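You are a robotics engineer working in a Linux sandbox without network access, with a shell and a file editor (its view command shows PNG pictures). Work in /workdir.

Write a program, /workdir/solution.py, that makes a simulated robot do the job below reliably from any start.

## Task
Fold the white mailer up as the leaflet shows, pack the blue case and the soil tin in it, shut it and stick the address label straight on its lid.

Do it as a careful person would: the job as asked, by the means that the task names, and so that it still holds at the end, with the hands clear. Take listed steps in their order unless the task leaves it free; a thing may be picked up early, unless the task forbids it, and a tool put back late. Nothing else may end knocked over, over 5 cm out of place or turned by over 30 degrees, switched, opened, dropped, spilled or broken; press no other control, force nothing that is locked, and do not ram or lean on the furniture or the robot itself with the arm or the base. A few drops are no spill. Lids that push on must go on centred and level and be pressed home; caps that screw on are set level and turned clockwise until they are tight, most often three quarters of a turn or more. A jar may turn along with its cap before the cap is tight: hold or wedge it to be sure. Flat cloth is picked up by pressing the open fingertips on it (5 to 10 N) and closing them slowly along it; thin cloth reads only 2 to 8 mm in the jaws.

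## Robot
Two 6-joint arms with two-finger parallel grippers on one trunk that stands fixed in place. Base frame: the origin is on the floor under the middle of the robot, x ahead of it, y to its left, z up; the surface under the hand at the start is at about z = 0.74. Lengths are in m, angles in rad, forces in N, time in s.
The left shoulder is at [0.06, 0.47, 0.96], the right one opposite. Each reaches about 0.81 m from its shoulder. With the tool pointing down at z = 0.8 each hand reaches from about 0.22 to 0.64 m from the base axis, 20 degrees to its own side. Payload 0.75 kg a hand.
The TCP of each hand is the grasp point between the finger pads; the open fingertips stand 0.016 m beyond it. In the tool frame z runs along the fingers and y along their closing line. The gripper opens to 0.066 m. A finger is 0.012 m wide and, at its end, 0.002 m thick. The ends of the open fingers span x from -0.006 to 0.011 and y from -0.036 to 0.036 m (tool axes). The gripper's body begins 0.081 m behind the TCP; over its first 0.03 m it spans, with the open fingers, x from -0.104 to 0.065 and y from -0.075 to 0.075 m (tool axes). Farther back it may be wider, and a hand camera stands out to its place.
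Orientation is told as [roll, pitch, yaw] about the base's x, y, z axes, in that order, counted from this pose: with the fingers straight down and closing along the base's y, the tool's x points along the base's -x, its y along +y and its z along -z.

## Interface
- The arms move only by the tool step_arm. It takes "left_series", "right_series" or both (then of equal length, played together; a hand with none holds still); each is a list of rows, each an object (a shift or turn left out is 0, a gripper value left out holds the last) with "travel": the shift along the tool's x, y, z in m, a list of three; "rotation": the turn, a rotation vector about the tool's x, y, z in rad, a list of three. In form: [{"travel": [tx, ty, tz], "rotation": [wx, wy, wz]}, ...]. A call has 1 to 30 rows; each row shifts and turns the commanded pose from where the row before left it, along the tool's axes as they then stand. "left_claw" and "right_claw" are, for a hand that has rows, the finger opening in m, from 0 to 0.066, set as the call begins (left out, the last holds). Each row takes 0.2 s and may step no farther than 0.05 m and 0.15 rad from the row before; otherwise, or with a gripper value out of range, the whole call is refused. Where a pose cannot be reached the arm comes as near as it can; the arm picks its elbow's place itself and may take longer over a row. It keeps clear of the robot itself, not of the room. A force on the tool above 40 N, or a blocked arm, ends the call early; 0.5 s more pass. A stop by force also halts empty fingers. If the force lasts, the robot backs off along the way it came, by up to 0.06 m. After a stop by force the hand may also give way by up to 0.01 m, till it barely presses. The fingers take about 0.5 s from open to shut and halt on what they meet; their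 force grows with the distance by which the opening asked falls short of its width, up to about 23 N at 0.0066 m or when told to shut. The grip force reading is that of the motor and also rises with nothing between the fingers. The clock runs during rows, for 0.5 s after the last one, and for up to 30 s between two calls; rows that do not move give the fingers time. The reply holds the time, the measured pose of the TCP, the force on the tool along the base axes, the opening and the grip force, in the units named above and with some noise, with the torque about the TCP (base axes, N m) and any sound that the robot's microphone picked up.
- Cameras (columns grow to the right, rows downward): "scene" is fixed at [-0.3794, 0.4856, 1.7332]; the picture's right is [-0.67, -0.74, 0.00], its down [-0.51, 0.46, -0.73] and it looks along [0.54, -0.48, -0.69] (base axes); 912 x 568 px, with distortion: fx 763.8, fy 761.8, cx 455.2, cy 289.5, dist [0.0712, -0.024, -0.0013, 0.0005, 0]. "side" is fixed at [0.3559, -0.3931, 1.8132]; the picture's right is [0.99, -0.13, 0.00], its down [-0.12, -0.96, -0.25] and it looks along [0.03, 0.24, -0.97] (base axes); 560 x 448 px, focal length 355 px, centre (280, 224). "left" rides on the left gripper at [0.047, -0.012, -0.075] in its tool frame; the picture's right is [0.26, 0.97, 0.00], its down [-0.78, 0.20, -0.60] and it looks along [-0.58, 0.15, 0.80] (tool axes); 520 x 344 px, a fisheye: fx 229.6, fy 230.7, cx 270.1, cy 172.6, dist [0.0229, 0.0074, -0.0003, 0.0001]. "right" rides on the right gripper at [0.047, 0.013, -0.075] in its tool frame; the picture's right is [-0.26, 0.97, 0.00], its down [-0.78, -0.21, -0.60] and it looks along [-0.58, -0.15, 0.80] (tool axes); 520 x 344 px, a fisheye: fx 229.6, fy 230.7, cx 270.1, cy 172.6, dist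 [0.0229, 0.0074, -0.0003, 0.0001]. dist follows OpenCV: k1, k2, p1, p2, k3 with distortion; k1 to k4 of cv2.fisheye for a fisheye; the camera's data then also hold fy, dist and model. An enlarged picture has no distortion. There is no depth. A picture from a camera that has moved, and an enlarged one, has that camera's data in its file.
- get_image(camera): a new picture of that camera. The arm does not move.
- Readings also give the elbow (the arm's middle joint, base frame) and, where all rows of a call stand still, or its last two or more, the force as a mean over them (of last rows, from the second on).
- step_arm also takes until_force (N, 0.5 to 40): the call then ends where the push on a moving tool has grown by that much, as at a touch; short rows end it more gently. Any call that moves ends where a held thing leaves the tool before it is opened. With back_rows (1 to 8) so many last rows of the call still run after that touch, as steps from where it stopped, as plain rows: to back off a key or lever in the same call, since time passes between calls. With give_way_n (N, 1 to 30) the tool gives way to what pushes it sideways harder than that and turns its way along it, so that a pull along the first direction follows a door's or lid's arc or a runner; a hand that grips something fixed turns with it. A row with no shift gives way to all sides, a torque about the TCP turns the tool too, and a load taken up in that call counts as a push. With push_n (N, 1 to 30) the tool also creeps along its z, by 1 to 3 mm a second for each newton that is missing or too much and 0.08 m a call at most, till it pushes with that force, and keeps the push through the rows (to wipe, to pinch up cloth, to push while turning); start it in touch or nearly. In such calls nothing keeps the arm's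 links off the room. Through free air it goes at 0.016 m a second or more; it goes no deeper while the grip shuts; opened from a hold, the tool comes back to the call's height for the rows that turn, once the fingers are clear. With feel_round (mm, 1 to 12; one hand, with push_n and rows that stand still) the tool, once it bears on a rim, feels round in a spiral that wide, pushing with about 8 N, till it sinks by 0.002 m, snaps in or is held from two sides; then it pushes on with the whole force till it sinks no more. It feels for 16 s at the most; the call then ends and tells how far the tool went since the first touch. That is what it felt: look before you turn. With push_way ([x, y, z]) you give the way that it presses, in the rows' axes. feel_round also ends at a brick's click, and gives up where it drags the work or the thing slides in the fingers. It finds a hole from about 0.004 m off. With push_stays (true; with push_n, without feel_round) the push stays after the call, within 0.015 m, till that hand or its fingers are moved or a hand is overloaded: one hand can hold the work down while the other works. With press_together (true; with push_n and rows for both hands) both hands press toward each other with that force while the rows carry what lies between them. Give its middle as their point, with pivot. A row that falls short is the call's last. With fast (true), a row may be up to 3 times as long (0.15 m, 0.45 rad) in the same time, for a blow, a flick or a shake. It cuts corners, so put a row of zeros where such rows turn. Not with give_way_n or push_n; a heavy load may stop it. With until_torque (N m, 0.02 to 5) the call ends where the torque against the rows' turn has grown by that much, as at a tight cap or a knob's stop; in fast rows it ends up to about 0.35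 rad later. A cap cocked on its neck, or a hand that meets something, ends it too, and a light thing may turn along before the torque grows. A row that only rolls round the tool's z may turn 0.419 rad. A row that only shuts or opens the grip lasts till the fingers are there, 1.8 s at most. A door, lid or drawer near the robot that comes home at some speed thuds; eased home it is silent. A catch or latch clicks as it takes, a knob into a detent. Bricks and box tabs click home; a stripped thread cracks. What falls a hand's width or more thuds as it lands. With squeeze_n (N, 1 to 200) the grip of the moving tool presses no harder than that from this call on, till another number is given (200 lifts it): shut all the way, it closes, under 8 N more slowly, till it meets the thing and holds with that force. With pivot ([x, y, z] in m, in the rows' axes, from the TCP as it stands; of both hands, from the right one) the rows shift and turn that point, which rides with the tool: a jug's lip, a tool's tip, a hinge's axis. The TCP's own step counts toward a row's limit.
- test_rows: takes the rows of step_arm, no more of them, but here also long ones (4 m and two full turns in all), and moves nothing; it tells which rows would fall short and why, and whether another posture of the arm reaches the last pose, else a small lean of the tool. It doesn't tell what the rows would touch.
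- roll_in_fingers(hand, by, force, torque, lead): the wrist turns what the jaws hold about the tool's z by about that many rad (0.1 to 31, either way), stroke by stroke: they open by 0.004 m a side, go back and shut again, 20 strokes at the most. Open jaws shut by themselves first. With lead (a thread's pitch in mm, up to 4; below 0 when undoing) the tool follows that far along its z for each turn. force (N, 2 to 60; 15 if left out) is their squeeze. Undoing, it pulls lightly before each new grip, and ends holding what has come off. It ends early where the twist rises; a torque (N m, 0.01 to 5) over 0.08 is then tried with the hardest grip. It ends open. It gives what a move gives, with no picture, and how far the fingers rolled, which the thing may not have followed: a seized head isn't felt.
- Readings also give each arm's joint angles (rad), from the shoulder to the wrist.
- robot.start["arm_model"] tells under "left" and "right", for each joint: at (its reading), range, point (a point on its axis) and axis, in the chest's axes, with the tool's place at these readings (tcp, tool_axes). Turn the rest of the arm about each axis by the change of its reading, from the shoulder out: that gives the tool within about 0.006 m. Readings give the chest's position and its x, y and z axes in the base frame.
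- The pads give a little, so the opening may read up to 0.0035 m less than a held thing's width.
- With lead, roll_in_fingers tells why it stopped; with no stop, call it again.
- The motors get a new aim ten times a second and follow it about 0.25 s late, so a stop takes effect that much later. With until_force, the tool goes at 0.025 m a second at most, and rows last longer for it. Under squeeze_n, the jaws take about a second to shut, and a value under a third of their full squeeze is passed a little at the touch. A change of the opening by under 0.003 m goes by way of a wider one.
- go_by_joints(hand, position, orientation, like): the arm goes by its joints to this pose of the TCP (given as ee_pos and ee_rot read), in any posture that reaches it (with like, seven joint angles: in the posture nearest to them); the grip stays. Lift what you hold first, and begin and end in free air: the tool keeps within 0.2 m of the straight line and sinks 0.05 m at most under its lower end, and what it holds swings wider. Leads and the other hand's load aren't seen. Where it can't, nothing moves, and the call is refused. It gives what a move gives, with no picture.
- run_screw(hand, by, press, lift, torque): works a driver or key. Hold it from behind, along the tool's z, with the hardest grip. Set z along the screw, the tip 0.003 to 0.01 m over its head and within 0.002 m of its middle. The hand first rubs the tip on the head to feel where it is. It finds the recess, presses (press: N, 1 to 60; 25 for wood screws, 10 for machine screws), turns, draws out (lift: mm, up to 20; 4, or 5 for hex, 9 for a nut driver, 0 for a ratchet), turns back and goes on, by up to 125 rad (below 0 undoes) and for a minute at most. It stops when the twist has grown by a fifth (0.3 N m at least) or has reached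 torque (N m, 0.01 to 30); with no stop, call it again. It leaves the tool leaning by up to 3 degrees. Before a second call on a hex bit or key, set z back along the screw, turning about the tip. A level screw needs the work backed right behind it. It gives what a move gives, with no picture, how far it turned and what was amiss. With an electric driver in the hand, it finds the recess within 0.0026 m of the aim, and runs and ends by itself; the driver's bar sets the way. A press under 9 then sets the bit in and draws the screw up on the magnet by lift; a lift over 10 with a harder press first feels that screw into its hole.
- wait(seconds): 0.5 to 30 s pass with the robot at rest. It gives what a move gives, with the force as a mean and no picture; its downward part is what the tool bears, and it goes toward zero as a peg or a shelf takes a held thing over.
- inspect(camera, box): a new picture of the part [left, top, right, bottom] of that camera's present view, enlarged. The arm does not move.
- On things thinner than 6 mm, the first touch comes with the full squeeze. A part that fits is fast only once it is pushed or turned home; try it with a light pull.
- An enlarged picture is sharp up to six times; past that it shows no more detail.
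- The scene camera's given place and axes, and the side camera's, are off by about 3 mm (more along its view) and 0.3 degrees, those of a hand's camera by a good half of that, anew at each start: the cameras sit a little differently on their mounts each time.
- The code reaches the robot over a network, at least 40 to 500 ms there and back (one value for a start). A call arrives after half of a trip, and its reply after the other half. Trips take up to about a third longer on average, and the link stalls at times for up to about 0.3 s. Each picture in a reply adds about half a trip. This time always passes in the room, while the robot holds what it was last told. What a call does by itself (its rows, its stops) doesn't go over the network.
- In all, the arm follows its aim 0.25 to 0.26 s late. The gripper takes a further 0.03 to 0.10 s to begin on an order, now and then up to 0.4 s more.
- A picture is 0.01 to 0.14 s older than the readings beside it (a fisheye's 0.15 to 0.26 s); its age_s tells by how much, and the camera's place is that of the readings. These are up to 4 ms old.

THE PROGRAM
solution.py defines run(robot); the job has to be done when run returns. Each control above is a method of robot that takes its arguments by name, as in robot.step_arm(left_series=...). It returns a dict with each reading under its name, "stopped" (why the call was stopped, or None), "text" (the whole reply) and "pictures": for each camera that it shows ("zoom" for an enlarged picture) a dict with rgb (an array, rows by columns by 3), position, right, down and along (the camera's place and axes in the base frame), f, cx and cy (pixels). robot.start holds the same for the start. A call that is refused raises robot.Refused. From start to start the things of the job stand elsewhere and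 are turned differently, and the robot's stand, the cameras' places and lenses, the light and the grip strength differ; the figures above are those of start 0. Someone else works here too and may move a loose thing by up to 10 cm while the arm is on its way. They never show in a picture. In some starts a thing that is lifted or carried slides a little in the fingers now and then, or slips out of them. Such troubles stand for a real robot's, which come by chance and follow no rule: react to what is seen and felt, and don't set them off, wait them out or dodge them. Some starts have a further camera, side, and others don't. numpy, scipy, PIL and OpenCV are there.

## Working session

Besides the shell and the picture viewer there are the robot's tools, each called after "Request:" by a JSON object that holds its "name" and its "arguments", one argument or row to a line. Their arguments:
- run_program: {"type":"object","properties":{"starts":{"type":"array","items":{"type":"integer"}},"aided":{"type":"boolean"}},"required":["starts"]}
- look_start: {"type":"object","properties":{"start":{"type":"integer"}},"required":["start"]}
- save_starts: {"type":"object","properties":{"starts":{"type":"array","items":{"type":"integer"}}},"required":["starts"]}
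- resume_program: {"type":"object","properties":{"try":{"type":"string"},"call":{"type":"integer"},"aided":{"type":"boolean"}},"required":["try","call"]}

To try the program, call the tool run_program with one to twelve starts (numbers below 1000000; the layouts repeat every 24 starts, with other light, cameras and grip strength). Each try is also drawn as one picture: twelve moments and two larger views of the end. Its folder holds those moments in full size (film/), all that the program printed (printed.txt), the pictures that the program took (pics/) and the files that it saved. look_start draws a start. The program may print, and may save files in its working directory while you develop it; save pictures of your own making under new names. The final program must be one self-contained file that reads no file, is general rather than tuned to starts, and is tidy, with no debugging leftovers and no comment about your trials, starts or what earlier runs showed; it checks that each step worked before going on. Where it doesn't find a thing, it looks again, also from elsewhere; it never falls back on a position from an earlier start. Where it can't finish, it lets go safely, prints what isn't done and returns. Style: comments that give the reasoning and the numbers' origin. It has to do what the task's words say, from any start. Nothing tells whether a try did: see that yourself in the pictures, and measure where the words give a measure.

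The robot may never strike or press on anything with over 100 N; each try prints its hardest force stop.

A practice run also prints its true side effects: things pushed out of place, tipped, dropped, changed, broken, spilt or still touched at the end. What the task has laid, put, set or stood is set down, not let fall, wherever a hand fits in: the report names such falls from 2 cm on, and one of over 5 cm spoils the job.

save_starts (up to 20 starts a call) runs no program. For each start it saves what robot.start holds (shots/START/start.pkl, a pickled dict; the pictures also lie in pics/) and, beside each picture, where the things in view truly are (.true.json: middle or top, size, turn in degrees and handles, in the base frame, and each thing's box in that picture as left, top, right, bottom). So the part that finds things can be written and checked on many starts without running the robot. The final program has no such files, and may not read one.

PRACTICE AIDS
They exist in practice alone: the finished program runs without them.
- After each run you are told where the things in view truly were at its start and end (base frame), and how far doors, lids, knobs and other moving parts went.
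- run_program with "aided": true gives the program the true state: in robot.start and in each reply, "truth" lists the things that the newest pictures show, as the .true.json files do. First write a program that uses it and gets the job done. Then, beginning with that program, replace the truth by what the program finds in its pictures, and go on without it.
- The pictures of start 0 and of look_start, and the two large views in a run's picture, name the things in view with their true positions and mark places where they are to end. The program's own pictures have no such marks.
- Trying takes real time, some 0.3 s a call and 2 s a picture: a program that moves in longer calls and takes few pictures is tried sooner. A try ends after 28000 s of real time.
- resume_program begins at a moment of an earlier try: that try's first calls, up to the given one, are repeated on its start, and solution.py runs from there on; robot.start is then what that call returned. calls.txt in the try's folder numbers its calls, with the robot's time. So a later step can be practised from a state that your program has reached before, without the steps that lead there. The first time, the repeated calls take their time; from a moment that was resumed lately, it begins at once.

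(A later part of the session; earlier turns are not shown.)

```bash
cd /workdir/dev; cat arm.py geo.py bot.py
```

```text
import numpy as np
from scipy.spatial.transform import Rotation

HANDS = ("left", "right")
DOWN = np.diag([-1.0, 1.0, -1.0])      # tool axes at roll = pitch = yaw = 0
JOINTS = [0, 1, 3, 4, 5, 6]            # the third reading belongs to no joint
TIP = np.array([2.5, 0.0, 16.0])       # middle of the fingertips in the tool frame, mm


def turn(w):
    """Rotation matrix of a rotation vector."""
    a = float(np.sqrt(w[0] * w[0] + w[1] * w[1] + w[2] * w[2]))
    if a < 1e-12:
        return np.eye(3)
    K = np.array([[0, -w[2], w[1]], [w[2], 0, -w[0]], [-w[1], w[0], 0]]) / a
    return np.eye(3) + np.sin(a) * K + (1 - np.cos(a)) * K @ K


def rotvec(R):
    return Rotation.from_matrix(R).as_rotvec()


def rx(deg): return turn([np.radians(deg), 0, 0])
def ry(deg): return turn([0, np.radians(deg), 0])
def rz(deg): return turn([0, 0, np.radians(deg)])


def lean(az, tilt, spin=0.0):
    """Tool axes: fingers `tilt` degrees off straight down toward azimuth `az`."""
    return rz(az) @ ry(-tilt) @ DOWN @ rz(spin)


class Arm:
    """Kinematics of one arm in mm, with its joint offsets and its friction."""

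    def __init__(self, start, hand):
        m = start["arm_model"][hand]
        chest = 1e3 * np.array(start["chest position"])
        self.hand = hand
        self.at = np.array(m["at"])[JOINTS]
        self.range = np.array(m["range"])[JOINTS]
        self.axis = np.array(m["axis"])[JOINTS]
        self.axis /= np.linalg.norm(self.axis, axis=1)[:, None]
        self.point = 1e3 * np.array(m["point"])[JOINTS] + chest
        self.tcp = 1e3 * np.array(m["tcp"]) + chest
        U, _, V = np.linalg.svd(np.array(m["tool_axes"]).T)
        self.axes = U @ V
        self.offset = np.zeros(6)
        self.lag_up = -np.array([6, 10, 7, 4, 3, 4]) * 1e-3
        self.lag_down = np.array([6, 11, 12, 4, 3, 4]) * 1e-3
        self.read(start)
        self.aim = self.told
        self.lead = np.zeros(6)
        self.goal = self.q.copy()
        self.claw = self.gap

    def fk(self, q, jacobian=False):
        R, t, axes, points = np.eye(3), np.zeros(3), [], []
        for a, c, d in zip(self.axis, self.point, q - self.at):
            Q = turn(a * d)
            axes.append(R @ a)
            points.append(R @ c + t)
            t, R = t + R @ (c - Q @ c), R @ Q
        p, R = R @ self.tcp + t, R @ self.axes
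        if not jacobian:
            return p, R
        axes = np.array(axes)
        return p, R, np.r_[np.cross(axes, p - np.array(points)).T, 200 * axes.T]

    def ik(self, p, R, q):
        """Joints near q for a pose, and by how many mm they miss it."""
        q = np.array(q, float)
        for _ in range(40):
            p1, R1, J = self.fk(q, True)
            e = np.r_[p - p1, 200 * rotvec(R @ R1.T)]
            if np.abs(e).max() < 0.01:
                break
            step = np.linalg.solve(J.T @ J + 4 * np.eye(6), J.T @ e)
            q += step * min(1.0, 0.3 / np.abs(step).max())
            q = np.clip(q, self.range[:, 0] + 0.01, self.range[:, 1] - 0.01)
        return q, float(np.linalg.norm(e))

    def solve(self, p, R):
        """Joints for a pose with the elbow up and the wrist bent down, and the miss in mm."""
        w = p - 200 * R[:, 2] - self.point[1]
        upper, fore, crook = 305.8, 300.0, np.arctan2(59.5, 300)
        d = min(np.linalg.norm(w), upper + fore - 0.1)
        az, pitch = np.arctan2(w[1], w[0]), np.arctan2(np.hypot(w[0], w[1]), w[2])
        shoulder = pitch - np.arccos((upper ** 2 + d * d - fore ** 2) / (2 * upper * d)) - crook
        slope = pitch + np.arccos((fore ** 2 + d * d - upper ** 2) / (2 * fore * d))
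        M = (turn([0, 0, az]) @ turn([0, slope, 0])).T @ R
        s = self.axis[0][2]
        return self.ik(p, R, [s * az, shoulder, slope - shoulder, s * np.arctan2(M[1, 2], M[0, 2]),
                              np.arccos(np.clip(M[2, 2], -1, 1)), s * np.arctan2(M[2, 1], -M[2, 0])])

    def read(self, reply):
        h = self.hand
        self.told = (1e3 * np.array(reply[h + "_ee_pos"]),
                     Rotation.from_euler("xyz", reply[h + "_ee_rot"]).as_matrix() @ DOWN)
        self.q = self.ik(*self.told, np.array(reply[h + "_joint angles"])[JOINTS])[0]
        self.gap = 1e3 * reply[h + "_finger_gap"]
        self.force = np.array(reply[h + "_wrist_force"])

    def pose(self):
        return self.fk(self.q + self.offset)

    def wanted(self):
        return self.fk(self.goal + self.offset)
from arm import *
from scipy.spatial import cKDTree
def boxpts(x,y,z,d=9):
    g=[np.linspace(a,b,max(2,int((b-a)/d)+1)) for a,b in(x,y,z)]
    P=np.stack(np.meshgrid(*g,indexing='ij'),-1).reshape(-1,3)
    return P[((P==P.min(0))|(P==P.max(0))).any(1)]
BODY={'rail':boxpts((-20,25),(-76,76),(-99,-73)),'plate':boxpts((-35,32),(-50,50),(-104,-97)),'cam':boxpts((45,66),(-22,22),(-94,-71)),
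 'mount':boxpts((-110,-35),(-26,26),(-137,-94)),'motor':boxpts((-35,20),(-22,22),(-215,-99))}
def finger(gap,sg):
    P=[]
    for d in np.arange(0,90,4.):
        s=min(d/66,1)
        for x in np.linspace(-3.5-24.5*s,8.5+20.5*s,3+int(s*5)):
            for y in(6*d/73,2+min(24*d/51,24)): P.append([x,sg*(gap/2+y),16-d])
    return np.array(P)
def parts(gap): return dict(BODY,fp=finger(gap,1),fm=finger(gap,-1))
def cloud(p,R,gap): return p+np.vstack(list(parts(gap).values()))@R.T
def armcloud(a,q,gap):
    p,R=a.fk(q); Rr,t=np.eye(3),np.zeros(3);pts=[]
    for ax,c,d in zip(a.axis,a.point,q-a.at):
        Q=turn(ax*d);pts.append(Rr@c+t);t,Rr=t+Rr@(c-Q@c),Rr@Q
    return cloud(p,R,gap),np.linspace(pts[2],pts[4],12)
# card: name -> (parent, hinge point, hinge axis, polygon) for the right half; mirrored for the left
def panels(A):
    """A: angles by short names FW BW L T  and per side (R/L): FE BE OW WT IW LW"""
    out={}
    def sub(T,c,ax,a):
        Q=turn(np.array(ax,float)*np.radians(a));c=np.array([*c,1.5]);return T[0]@Q,T[0]@(c-Q@c)+T[1]
    def put(n,T,poly): out[n]=(T,np.array(poly,float))
    I=(np.eye(3),np.zeros(3));g=lambda k:A.get(k,0)
    put('floor',I,[(-93,-59),(93,-59),(93,59),(-93,59)])
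    F=sub(I,(0,-59),(-1,0,0),g('FW'));B=sub(I,(0,59),(1,0,0),g('BW'));L=sub(B,(0,117),(1,0,0),g('L'));T=sub(L,(0,231.5),(1,0,0),g('TF'))
    put('FW',F,[(-91.5,-59),(-91.5,-117.3),(91.5,-117.3),(91.5,-59)]);put('BW',B,[(-91.5,59),(91.5,59),(91.5,117),(-91.5,117)])
    put('L',L,[(-83.5,117),(83.5,117),(83.5,231.5),(-83.5,231.5)]);put('TF',T,[(-78.5,231.5),(78.5,231.5),(78.5,270),(65,284.5),(-65,284.5),(-78.5,270)])
    for n,s in(('R',1),('L',-1)):
        m=lambda P,sy=1:[(s*x,sy*y) for x,y in P];ax=(0,-s,0)
        ear=[(90,62),(146.3,66),(146.3,99.3),(121,113.5),(90,115.3)]
        put(n+'FE',sub(F,(s*90,0),ax,g(n+'FE')),m(ear,-1));put(n+'BE',sub(B,(s*90,0),ax,g(n+'BE')),m(ear))
        put(n+'LW',sub(L,(s*82.5,0),ax,g(n+'LW')),m([(82.5,120),(99,126),(114,140),(132.5,168.5),(132.5,208.5),(82.5,225.5)]))
        O=sub(I,(s*93,0),ax,g(n+'OW'));W=sub(O,(s*151,0),ax,g(n+'WT'));N=sub(W,(s*158,0),ax,g(n+'IW'))
        put(n+'OW',O,m([(93,-60.8),(151,-60.8),(151,60.8),(93,60.8)]));put(n+'WT',W,m([(151,-57),(158,-57),(158,57),(151,57)]))
        put(n+'IW',N,m([(158,-57),(216,-53.8),(216,53.8),(158,57)]))
    return out
def sdist(panel,P):
    """distance of points from a panel's 3 mm slab"""
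    (R,t),poly=panel;Q=(P-t)@R;a=poly;b=np.roll(poly,-1,0);e=b-a
    u=np.clip(((Q[:,None,:2]-a)*e).sum(2)/(e*e).sum(1),0,1);d=np.linalg.norm(Q[:,None,:2]-a-u[...,None]*e,axis=2).min(1)
    cr=e[:,0]*(Q[:,None,1]-a[:,1])-e[:,1]*(Q[:,None,0]-a[:,0]);ins=(cr>=0).all(1)|(cr<=0).all(1)
    return np.hypot(np.where(ins,0,d),Q[:,2]-1.5)-1.5
def near(p,R,gap,A,lim=6):
    o=[];pn=panels(A)
    for k,P in parts(gap).items():
        P=p+P@R.T
        if P[:,2].min()<lim+3 and k[0]!='f' or P[:,2].min()<-1: o.append(f'{k}-table {P[:,2].min():.0f}')
        for n,x in pn.items():
            d=sdist(x,P)
            if d.min()<lim: o.append(f'{k}-{n} {d.min():.0f}'+(f'@{16-((P[d.argmin()]-p)@R)[2]:.0f}' if k[0]=='f' else ''))
    return ', '.join(o)
def draw(scenes,path='/tmp/v.png',k=.75):
    import cv2
    rows=[]
    for A,hands in scenes:
        col=[]
        for M in(np.array([[1,0,0],[0,-1,0.]]),np.array([[1,0,0],[0,0,-1.]]),np.array([[0,1,0],[0,0,-1.]])):
            top=M[1,1]!=0;im=np.full((300 if top else 200,400,3),255,np.uint8);o=np.array([200,170 if top else 190])
            f=lambda P:(o+k*P@M.T).astype(np.int32)
            for (R,t),poly in panels(A).values(): cv2.polylines(im,[f(np.c_[poly,np.full(len(poly),1.5)]@R.T+t)],True,(0,0,0))
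            for (p,R,g),c in zip(hands,((255,0,0),(0,0,255))):
                for P in parts(g).values(): cv2.polylines(im,[cv2.convexHull(f(p+P@R.T))],True,c)
            col.append(im)
        rows.append(np.vstack(col))
    cv2.imwrite(path,np.hstack(rows))
import sys; sys.path.insert(0,'/workdir/dev')
from arm import *
import pickle, time, cv2
from util import project
import geo,os
from scipy.spatial import cKDTree
np.set_printoptions(suppress=True,linewidth=200,precision=1)
STIFF=np.array([80,200,190,20,100,50.])
class Bot:
    def __init__(s,robot,state=None):
        s.r=robot; s.last=robot.start; s.calls=0
        if state:
            s.__dict__.update(state)
            for a in s.arm.values(): a.read(robot.start)
        else:
            s.arm={h:Arm(robot.start,h) for h in HANDS}
            s.cams={k:{a:b for a,b in v.items() if a!='rgb'} for k,v in robot.start['pictures'].items()}
            s.o=np.zeros(3); s.Rb=np.eye(3)
        s.pics=[]; s.st0=pickle.load(open('/workdir/shots/14/start.pkl','rb'))
    def save(s,name):
        pickle.dump({k:v for k,v in s.__dict__.items() if k not in('r','pics','last','st0')},open(name+'.pkl','wb'))
    def frame(s,x,y,yaw): s.o=np.array([x,y,740.]); s.Rb=rz(yaw)
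    def reframe(s,say=False):
        T={t['name']:t for t in s.last['truth']};m=T['white mailer'];P=[(0,0)];W=[m['centre'][:2]]
        for n,p in(('left outer wall',(-93,0)),('right outer wall',(93,0)),('front wall',(0,-59)),('back wall',(0,59))):
            if 'white mailer '+n in T: P.append(p);W.append(T['white mailer '+n]['pivot'][:2])
        P=np.array(P)@[1,1j];W=np.array(W)@[1e3,1e3j]
        e=((W-W.mean())*np.conj(P-P.mean())).sum()+4000*np.exp(1j*np.radians(m['yaw']));e/=abs(e);o=W.mean()-e*P.mean()
        s.frame(o.real,o.imag,np.degrees(np.angle(e)))
        if say: print(f'frame {o.real:.1f} {o.imag:.1f} {np.degrees(np.angle(e)):.1f}')
    def tip(s,h,pt=TIP,wanted=False):
        p,R=s.arm[h].wanted() if wanted else s.arm[h].pose()
        return s.Rb.T@(p+R@pt-s.o),s.Rb.T@R
    def line(s,h,keys,pt,step,rstep):
        p,R=s.tip(h,pt,True); out=[]
        for k in keys:
            q,Q=(k if isinstance(k,tuple) and len(k)==2 else (k,R)); q=np.array(q,float)
            w=rotvec(R.T@Q); n=max(1,int(np.ceil(max(np.linalg.norm(q-p)/step,np.linalg.norm(w)/rstep)-1e-6)))
            out+=[(p+(q-p)*i/n,R@turn(w*i/n)) for i in range(1,n+1)]; p,R=q,Q
        return out
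    def go(s,step=30,rstep=.11,hold=0,claw={},pt={},learn=False,kw={},push={},ramp=False,**t):
        for h,a in s.arm.items(): a.push0=getattr(a,'push',np.zeros(3)).copy() if ramp else None
        for h,F in push.items(): s.arm[h].push=s.Rb@np.array(F,float)
        paths={}
        for h,keys in t.items():
            if not isinstance(keys,list): keys=[keys]
            k=np.array(pt.get(h,TIP),float)
            paths[h]=[(s.o+s.Rb@(p-R@k),s.Rb@R) for p,R in s.line(h,keys,k,step,rstep)]
        n=max(len(v) for v in paths.values())
        Q={}
        for h,v in paths.items():
            a=s.arm[h]; q=a.goal+a.offset; L=[q]
            for p,R in v:
                q,miss=a.ik(p,R,q); L.append(q)
                if miss>1: print('MISS',h,round(miss),s.Rb.T@(p-s.o)); raise SystemExit
            L=np.array(L)-a.offset
            u=np.linspace(0,len(v),n+1)[1:]
            L=np.array([np.interp(u,np.arange(len(L)),L[:,j]) for j in range(6)]).T
            Q[h]=np.r_[L,[L[-1]]*hold] if hold else L
        s.check(Q,claw)
        s.play(Q,claw,learn,kw); s.save(f'c{s.calls}')
    def solve(s,h,p,R):
        a=s.arm[h]; q,miss=a.solve(p,R)
        if miss>1 or abs(q[5])>3.02: print('MISS fly',h,round(miss),np.degrees(q)); raise SystemExit
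        return q-a.offset
    def fly(s,claw={},pt={},**t):
        G={h:s.solve(h,s.o+s.Rb@(np.array(p,float)-R@np.array(pt.get(h,TIP),float)),s.Rb@R) for h,(p,R) in t.items()}
        n=1
        for h,q in G.items():
            a=s.arm[h]; a.push=np.zeros(3); P=[a.fk(a.goal+(q-a.goal)*u) for u in np.linspace(0,1,9)]
            n=max(n,int(np.ceil(8*max(max(np.linalg.norm(A[0]-B[0])/42,np.linalg.norm(rotvec(A[1].T@B[1]))/.135) for A,B in zip(P,P[1:])))))
        Q={h:np.linspace(s.arm[h].goal,q,n+1)[1:] for h,q in G.items()}
        s.check(Q,claw); s.play(Q,claw,True); s.save(f'c{s.calls}')
    def check(s,Q,claw):
        n=len(next(iter(Q.values()))); hh=tb=1e3
        for i in range(n):
            C={}
            for h,a in s.arm.items():
                C[h]=geo.cloud(*a.fk((Q[h][i] if h in Q else a.q)+a.offset),claw.get(h,a.claw))
                tb=min(tb,C[h][:sum(len(v) for v in geo.BODY.values()),2].min()-740)
            hh=min(hh,cKDTree(C['left']).query(C['right'],distance_upper_bound=30)[0].min())
        if hh<12 or tb<6: print(f'  !! hands {hh:.0f} table {tb:.0f}')
        if hh<5 or tb<0: raise SystemExit
    def play(s,Q,claw={},learn=False,kw={}):
        rows={};info={}
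        for h,L in Q.items():
            a=s.arm[h]; at=a.q.copy(); lead=a.lead.copy(); aims=[]; way=np.zeros(6)
            F1=getattr(a,'push',np.zeros(3)); F0=getattr(a,'push0',None); F0=F1 if F0 is None else F0; a.push0=None
            for i,q in enumerate(L):
                F=F0+(F1-F0)*(i+1)/len(L); d=q-at; up=d>7e-4; dn=d<-7e-4
                lead=np.where(up,-a.lag_up,np.where(dn,-a.lag_down,lead))
                way=np.where(up,np.maximum(way,0)+d,np.where(dn,np.minimum(way,0)+d,way))
                at=np.where(up|dn,q,at); aims.append(a.fk(q+lead+a.fk(q,True)[2][:3].T@F/1e3/STIFF))
            rows[h]=aims; a.lead=lead; a.goal=L[-1].copy(); info[h]=way
        # split rows that are too long
        cur={h:s.arm[h].aim for h in Q}; out={h:[] for h in Q}
        for i in range(len(next(iter(rows.values())))):
            m=1
            for h in Q:
                p,R=cur[h];q,T=rows[h][i]; m=max(m,int(np.ceil(max(np.linalg.norm(q-p)/49,np.linalg.norm(rotvec(R.T@T))/.148))))
            for h in Q:
                p,R=cur[h];q,T=rows[h][i]; w=rotvec(R.T@T)/m
                for k in range(m):
                    out[h].append({'travel':((R@turn(w*k)).T@(q-p)/m/1e3).tolist(),'rotation':w.tolist()})
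                cur[h]=rows[h][i]
        n=len(next(iter(out.values())))
        for i in range(0,n,30):
            args=dict(kw)
            for h in Q:
                args[h+'_series']=out[h][i:i+30]
                if h in claw: args[h+'_claw']=claw[h]/1e3; s.arm[h].claw=claw[h]
            s.last=s.r.step_arm(**args); s.calls+=1
            for a in s.arm.values(): a.read(s.last)
            if s.last['stopped']:
                print('STOP',s.last['stopped'])
                for h in Q: a=s.arm[h]; a.aim=a.told; a.goal=a.q.copy(); a.lead[:]=0
                if 'held thing' in s.last['stopped']:
                    import re; k=int(re.search(r'row (\d+)',s.last['stopped'])[1])+i
                    k=min(int(k*len(next(iter(Q.values())))/n),len(next(iter(Q.values())))-1)
                    return s.play({h:L[k:] for h,L in Q.items()},claw,learn,kw)
                if 'until_force' not in kw: s.show('stopped'); raise SystemExit
                return
            for l in s.last['text'].split('\n'):
                if not l.startswith(('t:','left_','right_','chest','left joints','right joints')): print('   >>',l)
                if 'out of reach' in l: s.show('short'); raise SystemExit
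        for h in Q:
            a=s.arm[h]; a.aim=cur[h]
            if learn:
                e=a.q-(a.goal+a.lead); w=info[h]
                d=np.where(abs(w)>.006,.8*(a.q-a.goal),0); a.lag_up=a.lag_up+d; a.lag_down=a.lag_down+d; a.lead=a.lead-d
    def show(s,tag='',hs=HANDS,pt={}):
        o=f'{s.calls} t{s.last["t"]} {tag}'
        for h in hs:
            k=np.array(pt.get(h,TIP),float);p=s.tip(h,k)[0]
            o+=f' | {h[0]} {p.round().astype(int)} e{(p-s.tip(h,k,True)[0]).round().astype(int)} F{(s.Rb.T@s.arm[h].force).round().astype(int)} g{s.arm[h].gap:.1f}'
        print((o+' ||'+s.truth()).replace('  ',' ').replace('[ ','['))
    def truth(s):
        o=''
        for t in s.last.get('truth',[]):
            n=t['name']
            if n=='white mailer':
                o+=f' box{(s.Rb.T@(1e3*np.array(t["centre"])-s.o)).round().astype(int)}{t["yaw"]:.0f}'+(f' tilt{t["tilt"]}' if t['tilt'] else '')
            elif 'now' in t and abs(t['now'])>.5 and not any(k in n for k in getattr(s,'mute',())): o+=' '+''.join(w[0] for w in n.split()[2:]).upper()+f'={t["now"]:.0f}'
        return o
    def snap(s,cam='scene',at=(0,30,40),size=260):
        if cam in HANDS:
            r=s.r.get_image(camera=cam); im=r['pictures'][cam]['rgb']
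        else:
            c=s.cams[cam]; P=(s.o+s.Rb@np.array(at,float))/1e3; u=project(c,P); k=c['f']*size/1e3/np.linalg.norm(P-c['position'])
            r=s.r.inspect(camera=cam,box=[int(max(0,u[0]-k)),int(max(0,u[1]-k*.62)),int(u[0]+k),int(u[1]+k*.62)]); im=r['pictures']['zoom']['rgb']
        s.calls+=1; s.add(im); s.save(f'c{s.calls}')
    def add(s,im):
        im=cv2.resize(im,(512,322),interpolation=cv2.INTER_AREA).copy(); cv2.putText(im,str(s.calls),(3,14),0,.5,(255,255,0)); s.pics.append(im)
        P=s.pics+[np.zeros_like(im)]*(-len(s.pics)%3)
        cv2.imwrite('/workdir/snap.png',np.vstack([np.hstack(P[i:i+3]) for i in range(0,len(P),3)])[...,::-1])
def start14(robot):
    b=Bot(robot); b.frame(324,5,-89.2)
    b.arm['left'].offset=np.radians([1.04,.9,-1.23,-3.68,1.57,-2.31]); b.arm['right'].offset=np.radians([-1.16,-.34,.47,3.25,-.28,.74])
    return b
def fing(sg,gap): return np.array([2.5,sg*(gap/2+1),16.])

def arc(c,u,r,a0,a1,n=None):
    n=n or int(abs(a1-a0)/12)+1
    return [np.array(c)+r*(np.cos(a)*np.array(u)+np.sin(a)*np.array([0,0,1])) for a in np.radians(np.linspace(a0,a1,n+1))[1:]]
def resume(robot,run,name):
    import glob
    if isinstance(name,int): name=f'c{name}'
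    return Bot(robot,pickle.load(open(glob.glob(f'/workdir/runs/{run}_*/{name}.pkl')[0],'rb')))
def handzoom(b,h,pt,half=45):
    c=b.cams[h]; a=b.arm[h]; p,R=Arm(b.st0,h).told
    u=project(c,(p+R@pt)/1e3)
    r=b.r.inspect(camera=h,box=[int(u[0]-half),int(u[1]-half),int(u[0]+half),int(u[1]+half)]); b.calls+=1
    b.add(r['pictures']['zoom']['rgb'][100:420])

def tool(z,y,big=None):
    """tool axes from finger direction z and (about) closing line y; big: side the big mount should be on"""
    z=np.array(z,float);z/=np.linalg.norm(z);y=np.array(y,float);y=y-z*(y@z);y/=np.linalg.norm(y);x=np.cross(y,z)
    if big is not None and x@big>0: x,y=-x,-y
    return np.c_[x,y,z]
def dirv(az,tilt): return lean(az,tilt)[:,2]
def tipof(R,toward,gap): return fing(1 if R[:,1]@np.array(toward,float)>0 else -1,gap)
X,Y,Z=np.eye(3)
def ang(b,name):
    v=[t['now'] for t in b.last['truth'] if t['name']=='white mailer '+name]
    return v[0] if v else np.nan

def pinch(b,h,at,out,angle,big,release=True,shut=53,twist=0):
    out=np.array(out,float);ax=np.cross(out,Z);H=[h]
    R0=turn(-ax*np.radians(2.4))@tool(-Z,out,big)
    hi={h:tipof(R0,-out,66)};p=np.array(at,float)-out*62.5+(3.7 if h=='right' else 2.8)*Z
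    b.go(**{h:[(p+40*Z,R0)]},claw={h:66},pt=hi,push={h:(0,0,0)})
    b.go(**{h:p+4*Z},pt=hi,step=12)
    b.go(**{h:p},pt=hi,step=2,push={h:(0,0,-11)},hold=1)
    hi={h:tipof(R0,-out,57)}
    b.go(**{h:p},pt=hi,step=2,claw={h:shut},hold=2)
    R1=turn(ax*np.radians(angle))@turn(out*np.radians(twist))@R0
    b.go(**{h:(p,R1)},pt=hi,rstep=.1); b.show('up',H,hi)
    if release: unpinch(b,h)
def unpinch(b,h):
    p,R=b.tip(h,TIP,True)
    b.go(**{h:p+3*Z},push={h:(0,0,0)},claw={h:min(66,b.arm[h].gap+8)},hold=1)
    b.go(**{h:p+3*Z-40*R[:,2]+10*Z},step=15)
def wall(th,r,off=0,x=0): return np.array([x,59,1.5])+rx(th)@[0,r,-off]
def both(b,h,out,tag):
    g=b.arm[h].gap;R=b.tip(h)[1]
    print(b.calls,tag,'in',b.tip(h,tipof(R,-out,g))[0],'edge',b.tip(h,tipof(R,out,g))[0],'g',round(g,1),'F',b.arm[h].force[2],b.truth())
def eargrip(th,phi,beta,r=16,y=30,sg=1):
    """tip place and tool axes for a grip on the right back ear: wall angle th, ear angle phi, tool beta degrees up the wall"""
    W=rx(th);E=W@ry(-phi);b_=np.radians(beta)
    p=np.array([90,59,1.5])+E@[r,y,0]
    return p,tool(-E@[np.cos(b_),np.sin(b_),0],E@Z,big=sg*E@Y)
```

```bash
cd /workdir/dev; cat L.py B.py
```

```text
from fold import *
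from seq import park,parks
def pose(s,out=0,fwd=0):
    """closing line along X, big mount to the front; body leans outward on side s and forward"""
    return rx(fwd)@ry(s*out)@tool(-Z,X,-Y)
def P3(b,h,x,y,z): return np.array([x,y,z+ZT[h]-3.])
def press(b,h,x,y,out=20,fwd=0,F=9,up=70,flip=0):
    R=pose(SG[h],out,fwd)@rz(flip); p=P3(b,h,x,y,3.5)
    b.go(**{h:[(p+up*Z,R),p+8*Z]},claw={h:0},push={h:(0,0,0)})
    b.go(**{h:p},step=4,push={h:(0,0,-F)},hold=1)
def earpose(b,h,sy,th,beta,r,e):
    s=SG[h];W=rx(sy*th)@ry(s*10)
    return P3(b,h,s*90,sy*59,1.5)+W@[0,sy*r,e],W@rx(sy*beta)@pose(s)
def wait(b,t):
    if not hasattr(b,'dry'): b.last=b.r.wait(seconds=t); b.calls+=1; b.save(f'c{b.calls}')
def grip(b,h,p,R,gap=36,N=14,back=50):
    b.fly(**{h:(p-back*R[:,2],R)},claw={h:gap}); b.go(**{h:p},step=15)
    b.go(**{h:p},claw={h:0},hold=4,kw={'squeeze_n':N}); b.show('gripped',[h])
def swing(b,h,sy,t0,t1,*g):
    n='BW' if sy>0 else 'FW'; b.skip=[x+n[0]+'E' for x in 'LR']+[n,'L','TF','LLW','RLW']*(sy>0)
    b.go(**{h:[earpose(b,h,sy,t,*g) for t in np.linspace(t0,t1,7)[1:]]},step=8); b.show('swing',[h]); b.skip=b.skip[:2]
    if hasattr(b,'dry'): b.A[n]=t1; b.go(**{h:earpose(b,h,sy,t1,*g)}); b.show('   end')
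G1=(-12,25,40);G2=(-60,36,30)
def away(b,h,y=0): b.fly(**{h:((SG[h]*150,y,135),pose(SG[h],8))})
def letgo(b,h,back=60,gap=30):
    p,R=b.tip(h,TIP,True)
    b.go(**{h:p},claw={h:gap},hold=2,push={h:(0,0,0)},kw={'squeeze_n':200}); b.go(**{h:p-back*R[:,2]},step=20); b.skip=()
def setA(b,**k):
    if hasattr(b,'dry'): b.A.update(k)
def ears(b):
    parks(b)
    for h in ('right','left'):
        S=h[0].upper(); s=SG[h]; o=OTHER[h]
        lift(b,h,S+'BE',Y,-Y,0,12); b.reframe()
        lift(b,h,S+'FE',Y,-Y); b.reframe()
        lift(b,h,S+'IW',Y,-Y); b.reframe(); park(b,h)
    for h in ('right','left'):
        S=h[0].upper(); s=SG[h]; o=OTHER[h]
        press(b,o,-s*72,0,22,flip=180); b.reframe()
        fold(b,h,S+'FE',Y,-Y,0,to=155,rest=80)
        fold(b,h,S+'BE',Y,-Y,0,to=155,rest=80); park(b,h)
        unhold(b,o); park(b,o); b.show('ears')
def earpt(b,h,sy,th,r=38,e=38,more=0):
    W=rx(sy*th)@ry(SG[h]*10); v=np.array([0,sy*r,e]); v=v*(1+more/np.linalg.norm(v))
    return P3(b,h,SG[h]*90,sy*59,1.5)+W@v
def stay(b,h): return b.tip(h,TIP,True)[0]
def crank(b,h,sy,f0,f1,to=92,dwell=0,out=12,down=12):
    s=SG[h]; o=OTHER[h]; n='BW' if sy>0 else 'FW'; b.skip=(h[0].upper()+n[0]+'E',)
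    Rt=lambda t:pose(s,out,f0+(f1-f0)*t/to)
    def F(t,el=None):
        ps=np.radians(t+45); return (0.62*np.radians(el if el is not None else 9+.39*t)+.04)/.054*np.array([0,-sy*np.sin(ps),np.cos(ps)])
    def to_(T,f):
        if hasattr(b,'dry'): b.A[n]=T[0]-10
        b.go(**{h:[(earpt(b,h,sy,t,more=1.5),Rt(t)) for t in T],o:stay(b,o)},step=6,push={h:f,o:-.7*f*[0,1,0]-down*Z},ramp=True)
        if hasattr(b,'dry'): b.show('sweep'); b.A[n]=T[-1]; b.go(**{h:earpt(b,h,sy,T[-1])})
        b.show('crank')
    grip(b,h,earpt(b,h,sy,0),Rt(0),N=11,back=50)
    for T in ((6,12),(22,32),(42,52,62),(72,82,to)): to_(T,F(T[-1]))
    if dwell: wait(b,dwell); b.show('dwelt',[h])
    to_((80,68,58),np.zeros(3)); setA(b,**{n:58})
    letgo(b,h); b.show('cranked')
def walls(b):
    b.fly(left=((-150,0,135),pose(-1,8)),right=((100,-20,135),lean(180,27,180)))
    hold(b,'right',(8,-26),180,27,180,gap=16,F=12); b.reframe()
    crank(b,'left',1,0,30,dwell=10); b.reframe()
    crank(b,'left',-1,0,0,to=85); b.reframe()
def holdfront(b):
    R=ry(-15)@tool(-Z,Y,-X); h='left'; k={h:tipof(R,-Y,50)}; b.skip=('FW',)
    b.fly(left=((-75,-80,110),R),claw={h:50}); b.go(left=[P3(b,h,-68,-110,70),P3(b,h,-58,-105,33)],pt=k,step=15)
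    b.go(left=P3(b,h,-58,-72,36),pt=k,step=8); b.show('pushed',[h])
    for g,y in((30,-65),(12,-61)): b.go(left=P3(b,h,-58,y+g/2-3,36),claw={h:g},hold=1,step=6)
    b.go(left=P3(b,h,-58,-60,36),claw={h:0},hold=3);setA(b,FW=88)
    b.go(left=P3(b,h,-58,-60,36),push={h:(0,2.5,-6)},hold=1); b.show('front held')
    unhold(b,'right',up=100); b.show('let go'); b.reframe()
def raise1(b,h,y=-15):
    s=SG[h];out=s*X;S=h[0].upper();b.skip=(S+'IW',S+'WT',S+'OW');H=[h];P=lambda *a:[P3(b,h,s*x,y,z) for x,z in a]
    R=pose(s,10);lo={h:corner(R,out,50)}
    b.go(**{h:[(P((223,110))[0],R)]+P((223,9))},claw={h:50},pt=lo,push={h:(0,0,0)})
    b.go(**{h:P((223,1.5))},pt=lo,step=4,hold=1)
    b.go(**{h:P((213,2),(205,18),(196,30),(180,52))},pt=lo,step=9);b.show('r1',H,lo)
    b.go(**{h:P((160,72),(130,92),(96,100))},pt=lo,step=12);b.show('r2',H,lo)
    b.go(**{h:[(p,pose(s,20)) for p in P((80,98),(65,90),(55,78))]},pt=lo,step=12);b.show('r3',H,lo)
    b.go(**{h:P((80,110),(120,140),(200,140))},pt=lo,step=25);b.show('r4',H,lo)
def roll(b,h,y=-15):
    s=SG[h];out=s*X;S=h[0].upper();H=[h];P=lambda *a:[P3(b,h,s*x,y,z) for x,z in a]
    R=pose(s,12);hi={h:corner(R,-out,66)}
    b.go(**{h:[(P((185,135))[0],R)]+P((180,80))},claw={h:66},pt=hi)
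    b.go(**{h:[(p,pose(s,o)) for p,o in zip(P((140,85),(100,98),(75,98),(55,85)),(15,22,25,25))]},pt=hi,step=12);b.show('v1',H,hi)
def vee(b,h,y=-15):
    s=SG[h];out=s*X;S=h[0].upper();H=[h];P=lambda *a:[P3(b,h,s*x,y,z) for x,z in a]
    for gap,o,x,z in((60,20,46,68),(54,12,46,52),(46,5,52,38),(35,0,61,28),(22,0,73,22)):
        R=pose(s,o);hi={h:tipof(R,-out,gap)}
        b.go(**{h:(P((x,z))[0],R)},claw={h:gap},pt=hi,step=6,hold=1);b.show('v',H,hi)
    b.go(**{h:P((89.5,20))},claw={h:0},step=6,hold=4);b.show('squeezed',H)
if __name__=='__main__':
    b=Dry(345,5,-90);parks(b);b.A=dict(RFE=80,LFE=80,RBE=80,LBE=80,RIW=10,LIW=10);walls(b);holdfront(b);raise1(b,'right');roll(b,'right');setA(b,BW=88);vee(b,'right')
from L import *
def M(t,k=.62): return k*np.radians(9+.42*t)
def overfold(b,h,n,big,toward,tw=0,to=168,dwell=1,t1=14,k=.28,down=13,rest=88,share=.6):
    c,out,L=FLAP(n); o=OTHER[h]; r=43; Rr=lambda t:upright(out,big,t,tw,toward); R=Rr(10); b.skip=(n,)
    lo={h:corner(R,out,50)}; e=c+out*(L+7); e[2]=ZT[h]-1.5
    b.go(**{h:[(e+65*Z,R),e+8*Z]},claw={h:50},pt=lo,push={h:(0,0,0)}); b.go(**{h:e},pt=lo,step=4,hold=1)
    def mv(P,t,g,f=1,**kw):
        a=np.radians(t); F=f*M(t,k)/r*1e3*(Z*np.cos(a)-out*np.sin(a)); lo={h:corner(R,out,g)}
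        b.go(**{h:P,o:stay(b,o)},pt=lo,claw={h:g},push={h:F,o:-share*F*[1,1,0]-down*Z},ramp=True,**kw); b.show(f'{n}{t}',pt=lo)
    U=lambda t:c+out*(L*np.cos(np.radians(t))-9)+Z*max(ZT[h]-3,L*np.sin(np.radians(t))-11)
    mv([U(t) for t in (10,20,30,40,50)],50,50,step=9)
    mv([U(60)]+arc(c,out,r,63,90),90,50,step=9)
    P=arc(c,out,r,90,130); mv([P[0]]+[(p,Rr(10+(t1-10)*(i+1)/len(P))) for i,p in enumerate(P)],130,26,step=12)
    mv(arc(c,out,r,130,to),to,26,step=12,hold=5*dwell)
    P=arc(c,out,r+2,to,80); mv(P,80,26,f=0,step=15)
    b.go(**{h:P[-1]+30*Z+12*out},pt={h:corner(R,out,26)},step=20); setA(b,**{n:rest}); b.skip=(); b.show('rest')
def swing(b,h,to=150,r=42,z=36,dwell=3):
    s=SG[h]; n=h[0].upper()+'FE'; b.skip=(n,)
    def P(f,up=0):
        Q=rz(s*f); return P3(b,h,s*90,-62,z+up)+Q@[s*r,0,0],Q@tool(-Z,Y,s*X)
    b.fly(**{h:P(0,45)},claw={h:30}); b.go(**{h:P(0)},step=15)
    b.go(**{h:P(0)},claw={h:0},hold=3); b.show('gripped',[h])
    for F in ((15,30,45),(60,75,90),(105,120,135,to)):
        b.go(**{h:[P(f) for f in F]},step=15,rstep=.14,hold=0 if F[-1]<to else 5*dwell); b.show('swung',[h])
    b.go(**{h:[P(f) for f in np.linspace(to,88,5)[1:]]},rstep=.14); setA(b,**{n:85})
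    b.go(**{h:P(88)},claw={h:20},hold=1); b.go(**{h:P(88,55)}); b.skip=(); b.show('ear')
def stage1(b):
    parks(b); lift(b,'right','RBE',Y,-Y,0,12); b.reframe()
    lift(b,'right','RIW',Y,-Y); b.reframe(); park(b,'right')
    lift(b,'left','LBE',Y,-Y,0,12); b.reframe(); lift(b,'left','LIW',Y,-Y); b.reframe(); park(b,'left')
    for h in ('right','left'):
        o=OTHER[h]; press(b,o,-SG[h]*72,20,22,flip=180); b.reframe()
        fold(b,h,h[0].upper()+'BE',Y,-Y,0,to=165,rest=85); park(b,h); unhold(b,o); park(b,o)
    drag(b,378,0,-90); parks(b); b.show('stage1')
def floor(b,h,x,y,F=12,gap=10):
    R=lean(90+90*SG[h],27,180); b.fly(**{h:((x+SG[h]*45,y,110),R)}); hold(b,h,(x,y),90+90*SG[h],27,180,gap=gap,F=F,up=75); b.reframe()
def leave(b,h): unhold(b,h,up=100); p,R=b.tip(h,TIP,True); b.go(**{h:(SG[h]*170,0,130)})
def stage2(b):
    b.fly(left=((-40,-80,120),tool(-Z,Y,-X)))
    lift(b,'left','FW',-X,-X); b.reframe(); b.go(left=(-70,-90,100))
    floor(b,'right',40,16,13)
    overfold(b,'left','FW',-X,-X,12); b.reframe()
    swing(b,'left'); b.go(left=(-170,-20,130)); leave(b,'right')
    floor(b,'left',-32,5); swing(b,'right'); b.go(right=(170,-20,130)); leave(b,'left'); b.show('stage2')
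def earp(b,h,th,phi,r=38,e=40):
    s=SG[h]; W=rx(th)@ry(-s*phi)
    return P3(b,h,s*90,59,1.5)+W@[s*e,r,0]
def stage3(b,to=92,phi=112,k=.35):
    h,o='left','right'; R=pose(1,17,10); p=P3(b,o,32,0,3.5)
    b.fly(right=(p+[20,-20,95],R),claw={o:0}); b.go(right=p+8*Z); b.go(right=p,step=4,push={o:(0,0,-13)},hold=1); b.reframe(); b.show('holder')
    crank2(b)
def Rt(t,f=83): return rx(t)@ry(f-90)@rx(-t)@pose(-1,0,min(-8+t,22+(t-30)*.1))
def crank2(b,to=86,phi=95):
    h,o='left','right'; b.skip=('LBE',)
    def F(t):
        ps=np.radians(t+45); return .25/.054*np.array([0,-np.sin(ps),np.cos(ps)])
    b.fly(left=((-120,60,120),Rt(0))); grip(b,h,earp(b,h,0,83,39,38),Rt(0),N=200,back=50)
    for T in ((6,12),(21,30),(40,50,60),(70,80,90)):
        f=F(T[-1]); setA(b,BW=T[0]-10)
        if T[0]==40: b.go(left=stay(b,h),claw={h:0},kw={'squeeze_n':11},hold=2); b.show('soft',[h])
        b.go(**{h:[(earp(b,h,t,83,38,37),Rt(t)) for t in T],o:stay(b,o)},step=6,push={h:f,o:-.7*f*[0,1,0]-13*Z},ramp=True); b.show('crank')
    setA(b,BW=to); t=90
    for i in range(3):
        if hasattr(b,'dry'): break
        e=to-ang(b,'back wall')
        if abs(e)<1.5: break
        t+=e; b.go(left=earp(b,h,t,83,38,37),step=4,hold=1); b.show('trim',[h])
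    b.go(left=stay(b,h),claw={h:0},kw={'squeeze_n':200},hold=2); b.show('firm',[h])
    p=stay(b,o); b.go(right=[p+10*Z,p+[12,-5,66],p+[130,-15,76]],push={o:(0,0,0)}); b.show('alone')
    p,R=b.tip(h,TIP,True); c=np.array([-90,59,0])
    b.go(left=[(c+rz(f)@(p-c),rz(f)@R) for f in (phi-83,)],push={h:(0,0,-6)},hold=2,ramp=True); b.show('twisted'); b.reframe()
def ears2(b):
    for h in ('left','right'):
        o=OTHER[h]; floor(b,o,SG[o]*25,50,gap=30); swing(b,h); b.fly(**{h:((SG[h]*170,-10,130),lean(90+90*SG[h],20,180))}); leave(b,o)
def pass1(b,h,y=-18):
    s=SG[h];out=s*X;S=h[0].upper();b.skip+=(S+'IW',S+'WT',S+'OW');H=[h];P=lambda *a:[P3(b,h,s*x,y,z) for x,z in a]
    R=pose(s,10,5);lo={h:corner(R,out,50)}
    b.go(**{h:[(P((223,110))[0],R)]+P((223,9))},claw={h:50},pt=lo,push={h:(0,0,0)})
    b.go(**{h:P((223,1.5))},pt=lo,step=4,hold=1)
    b.go(**{h:P((210,2),(203,18),(194,30),(178,50))},pt=lo,step=9);b.show('r1',H,lo)
    b.go(**{h:P((158,70),(128,90),(96,98))},pt=lo,step=14);b.show('r2',H,lo)
    lo={h:corner(R,out,32)}
    b.go(**{h:[(p,pose(s,20,5)) for p in P((78,97),(62,88),(50,72))]},pt=lo,step=12,claw={h:32},hold=5);b.show('r3',H,lo)
    b.go(**{h:P((70,100),(110,135),(200,140))},pt=lo,step=30);b.show('r4',H,lo)
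def pass2(b,h,y=-18):
    s=SG[h];out=s*X;S=h[0].upper();H=[h];P=lambda *a:[P3(b,h,s*x,y,z) for x,z in a]
    R=pose(s,20,5);hi={h:corner(R,-out,66)}
    b.go(**{h:[(P((160,125))[0],R)]+P((155,82))},claw={h:66},pt=hi)
    b.go(**{h:P((120,85),(85,88),(62,84),(50,74))},pt=hi,step=12);b.show('v1',H,hi)
    for gap,o,x,z in((58,18,46,60),(52,12,48,46),(44,5,55,33),(38,0,59,20),(32,0,65,10)):
        R=pose(s,o,5);hi={h:tipof(R,-out,gap)}
        b.go(**{h:(P((x,z))[0],R)},claw={h:gap},pt=hi,step=7);b.show('v',H,hi)
    b.go(**{h:P((87,12))},claw={h:0},step=3,hold=2);b.show('squeezed',H)
    b.go(**{h:P((89,12))},claw={h:16},hold=1)
    b.go(**{h:P((89,72))},step=20); b.go(**{h:P((88,70))},claw={h:3},hold=1)
    b.go(**{h:P((88,61))},step=3,push={h:(0,0,-8)},hold=2); b.show('press',H)
    b.go(**{h:P((88,80))},push={h:(0,0,0)})
def holdside(b,h,y=-18,F=8,fwd=5):
    s=SG[h]; R=pose(s,0,fwd); p=P3(b,h,s*89.5,y,38)
    b.go(**{h:[(p+45*Z,R),p]},claw={h:28},step=20)
    b.go(**{h:p},claw={h:0},hold=3); b.go(**{h:p},push={h:(0,0,-F)},hold=1); b.show('holds',[h]); b.reframe()
def unside(b,h):
    p=stay(b,h); b.go(**{h:p},claw={h:28},push={h:(0,0,0)},hold=1); b.go(**{h:[p+45*Z,p+[SG[h]*80,0,90]]})
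if __name__=='__main__':
    b=Dry(390,0,-90);parks(b);b.A=dict(RBE=85,LBE=85,RIW=10,LIW=10,FW=82,LFE=85,RFE=85);b.acc=None;stage3(b);pass1(b,'right');pass2(b,'right')
```

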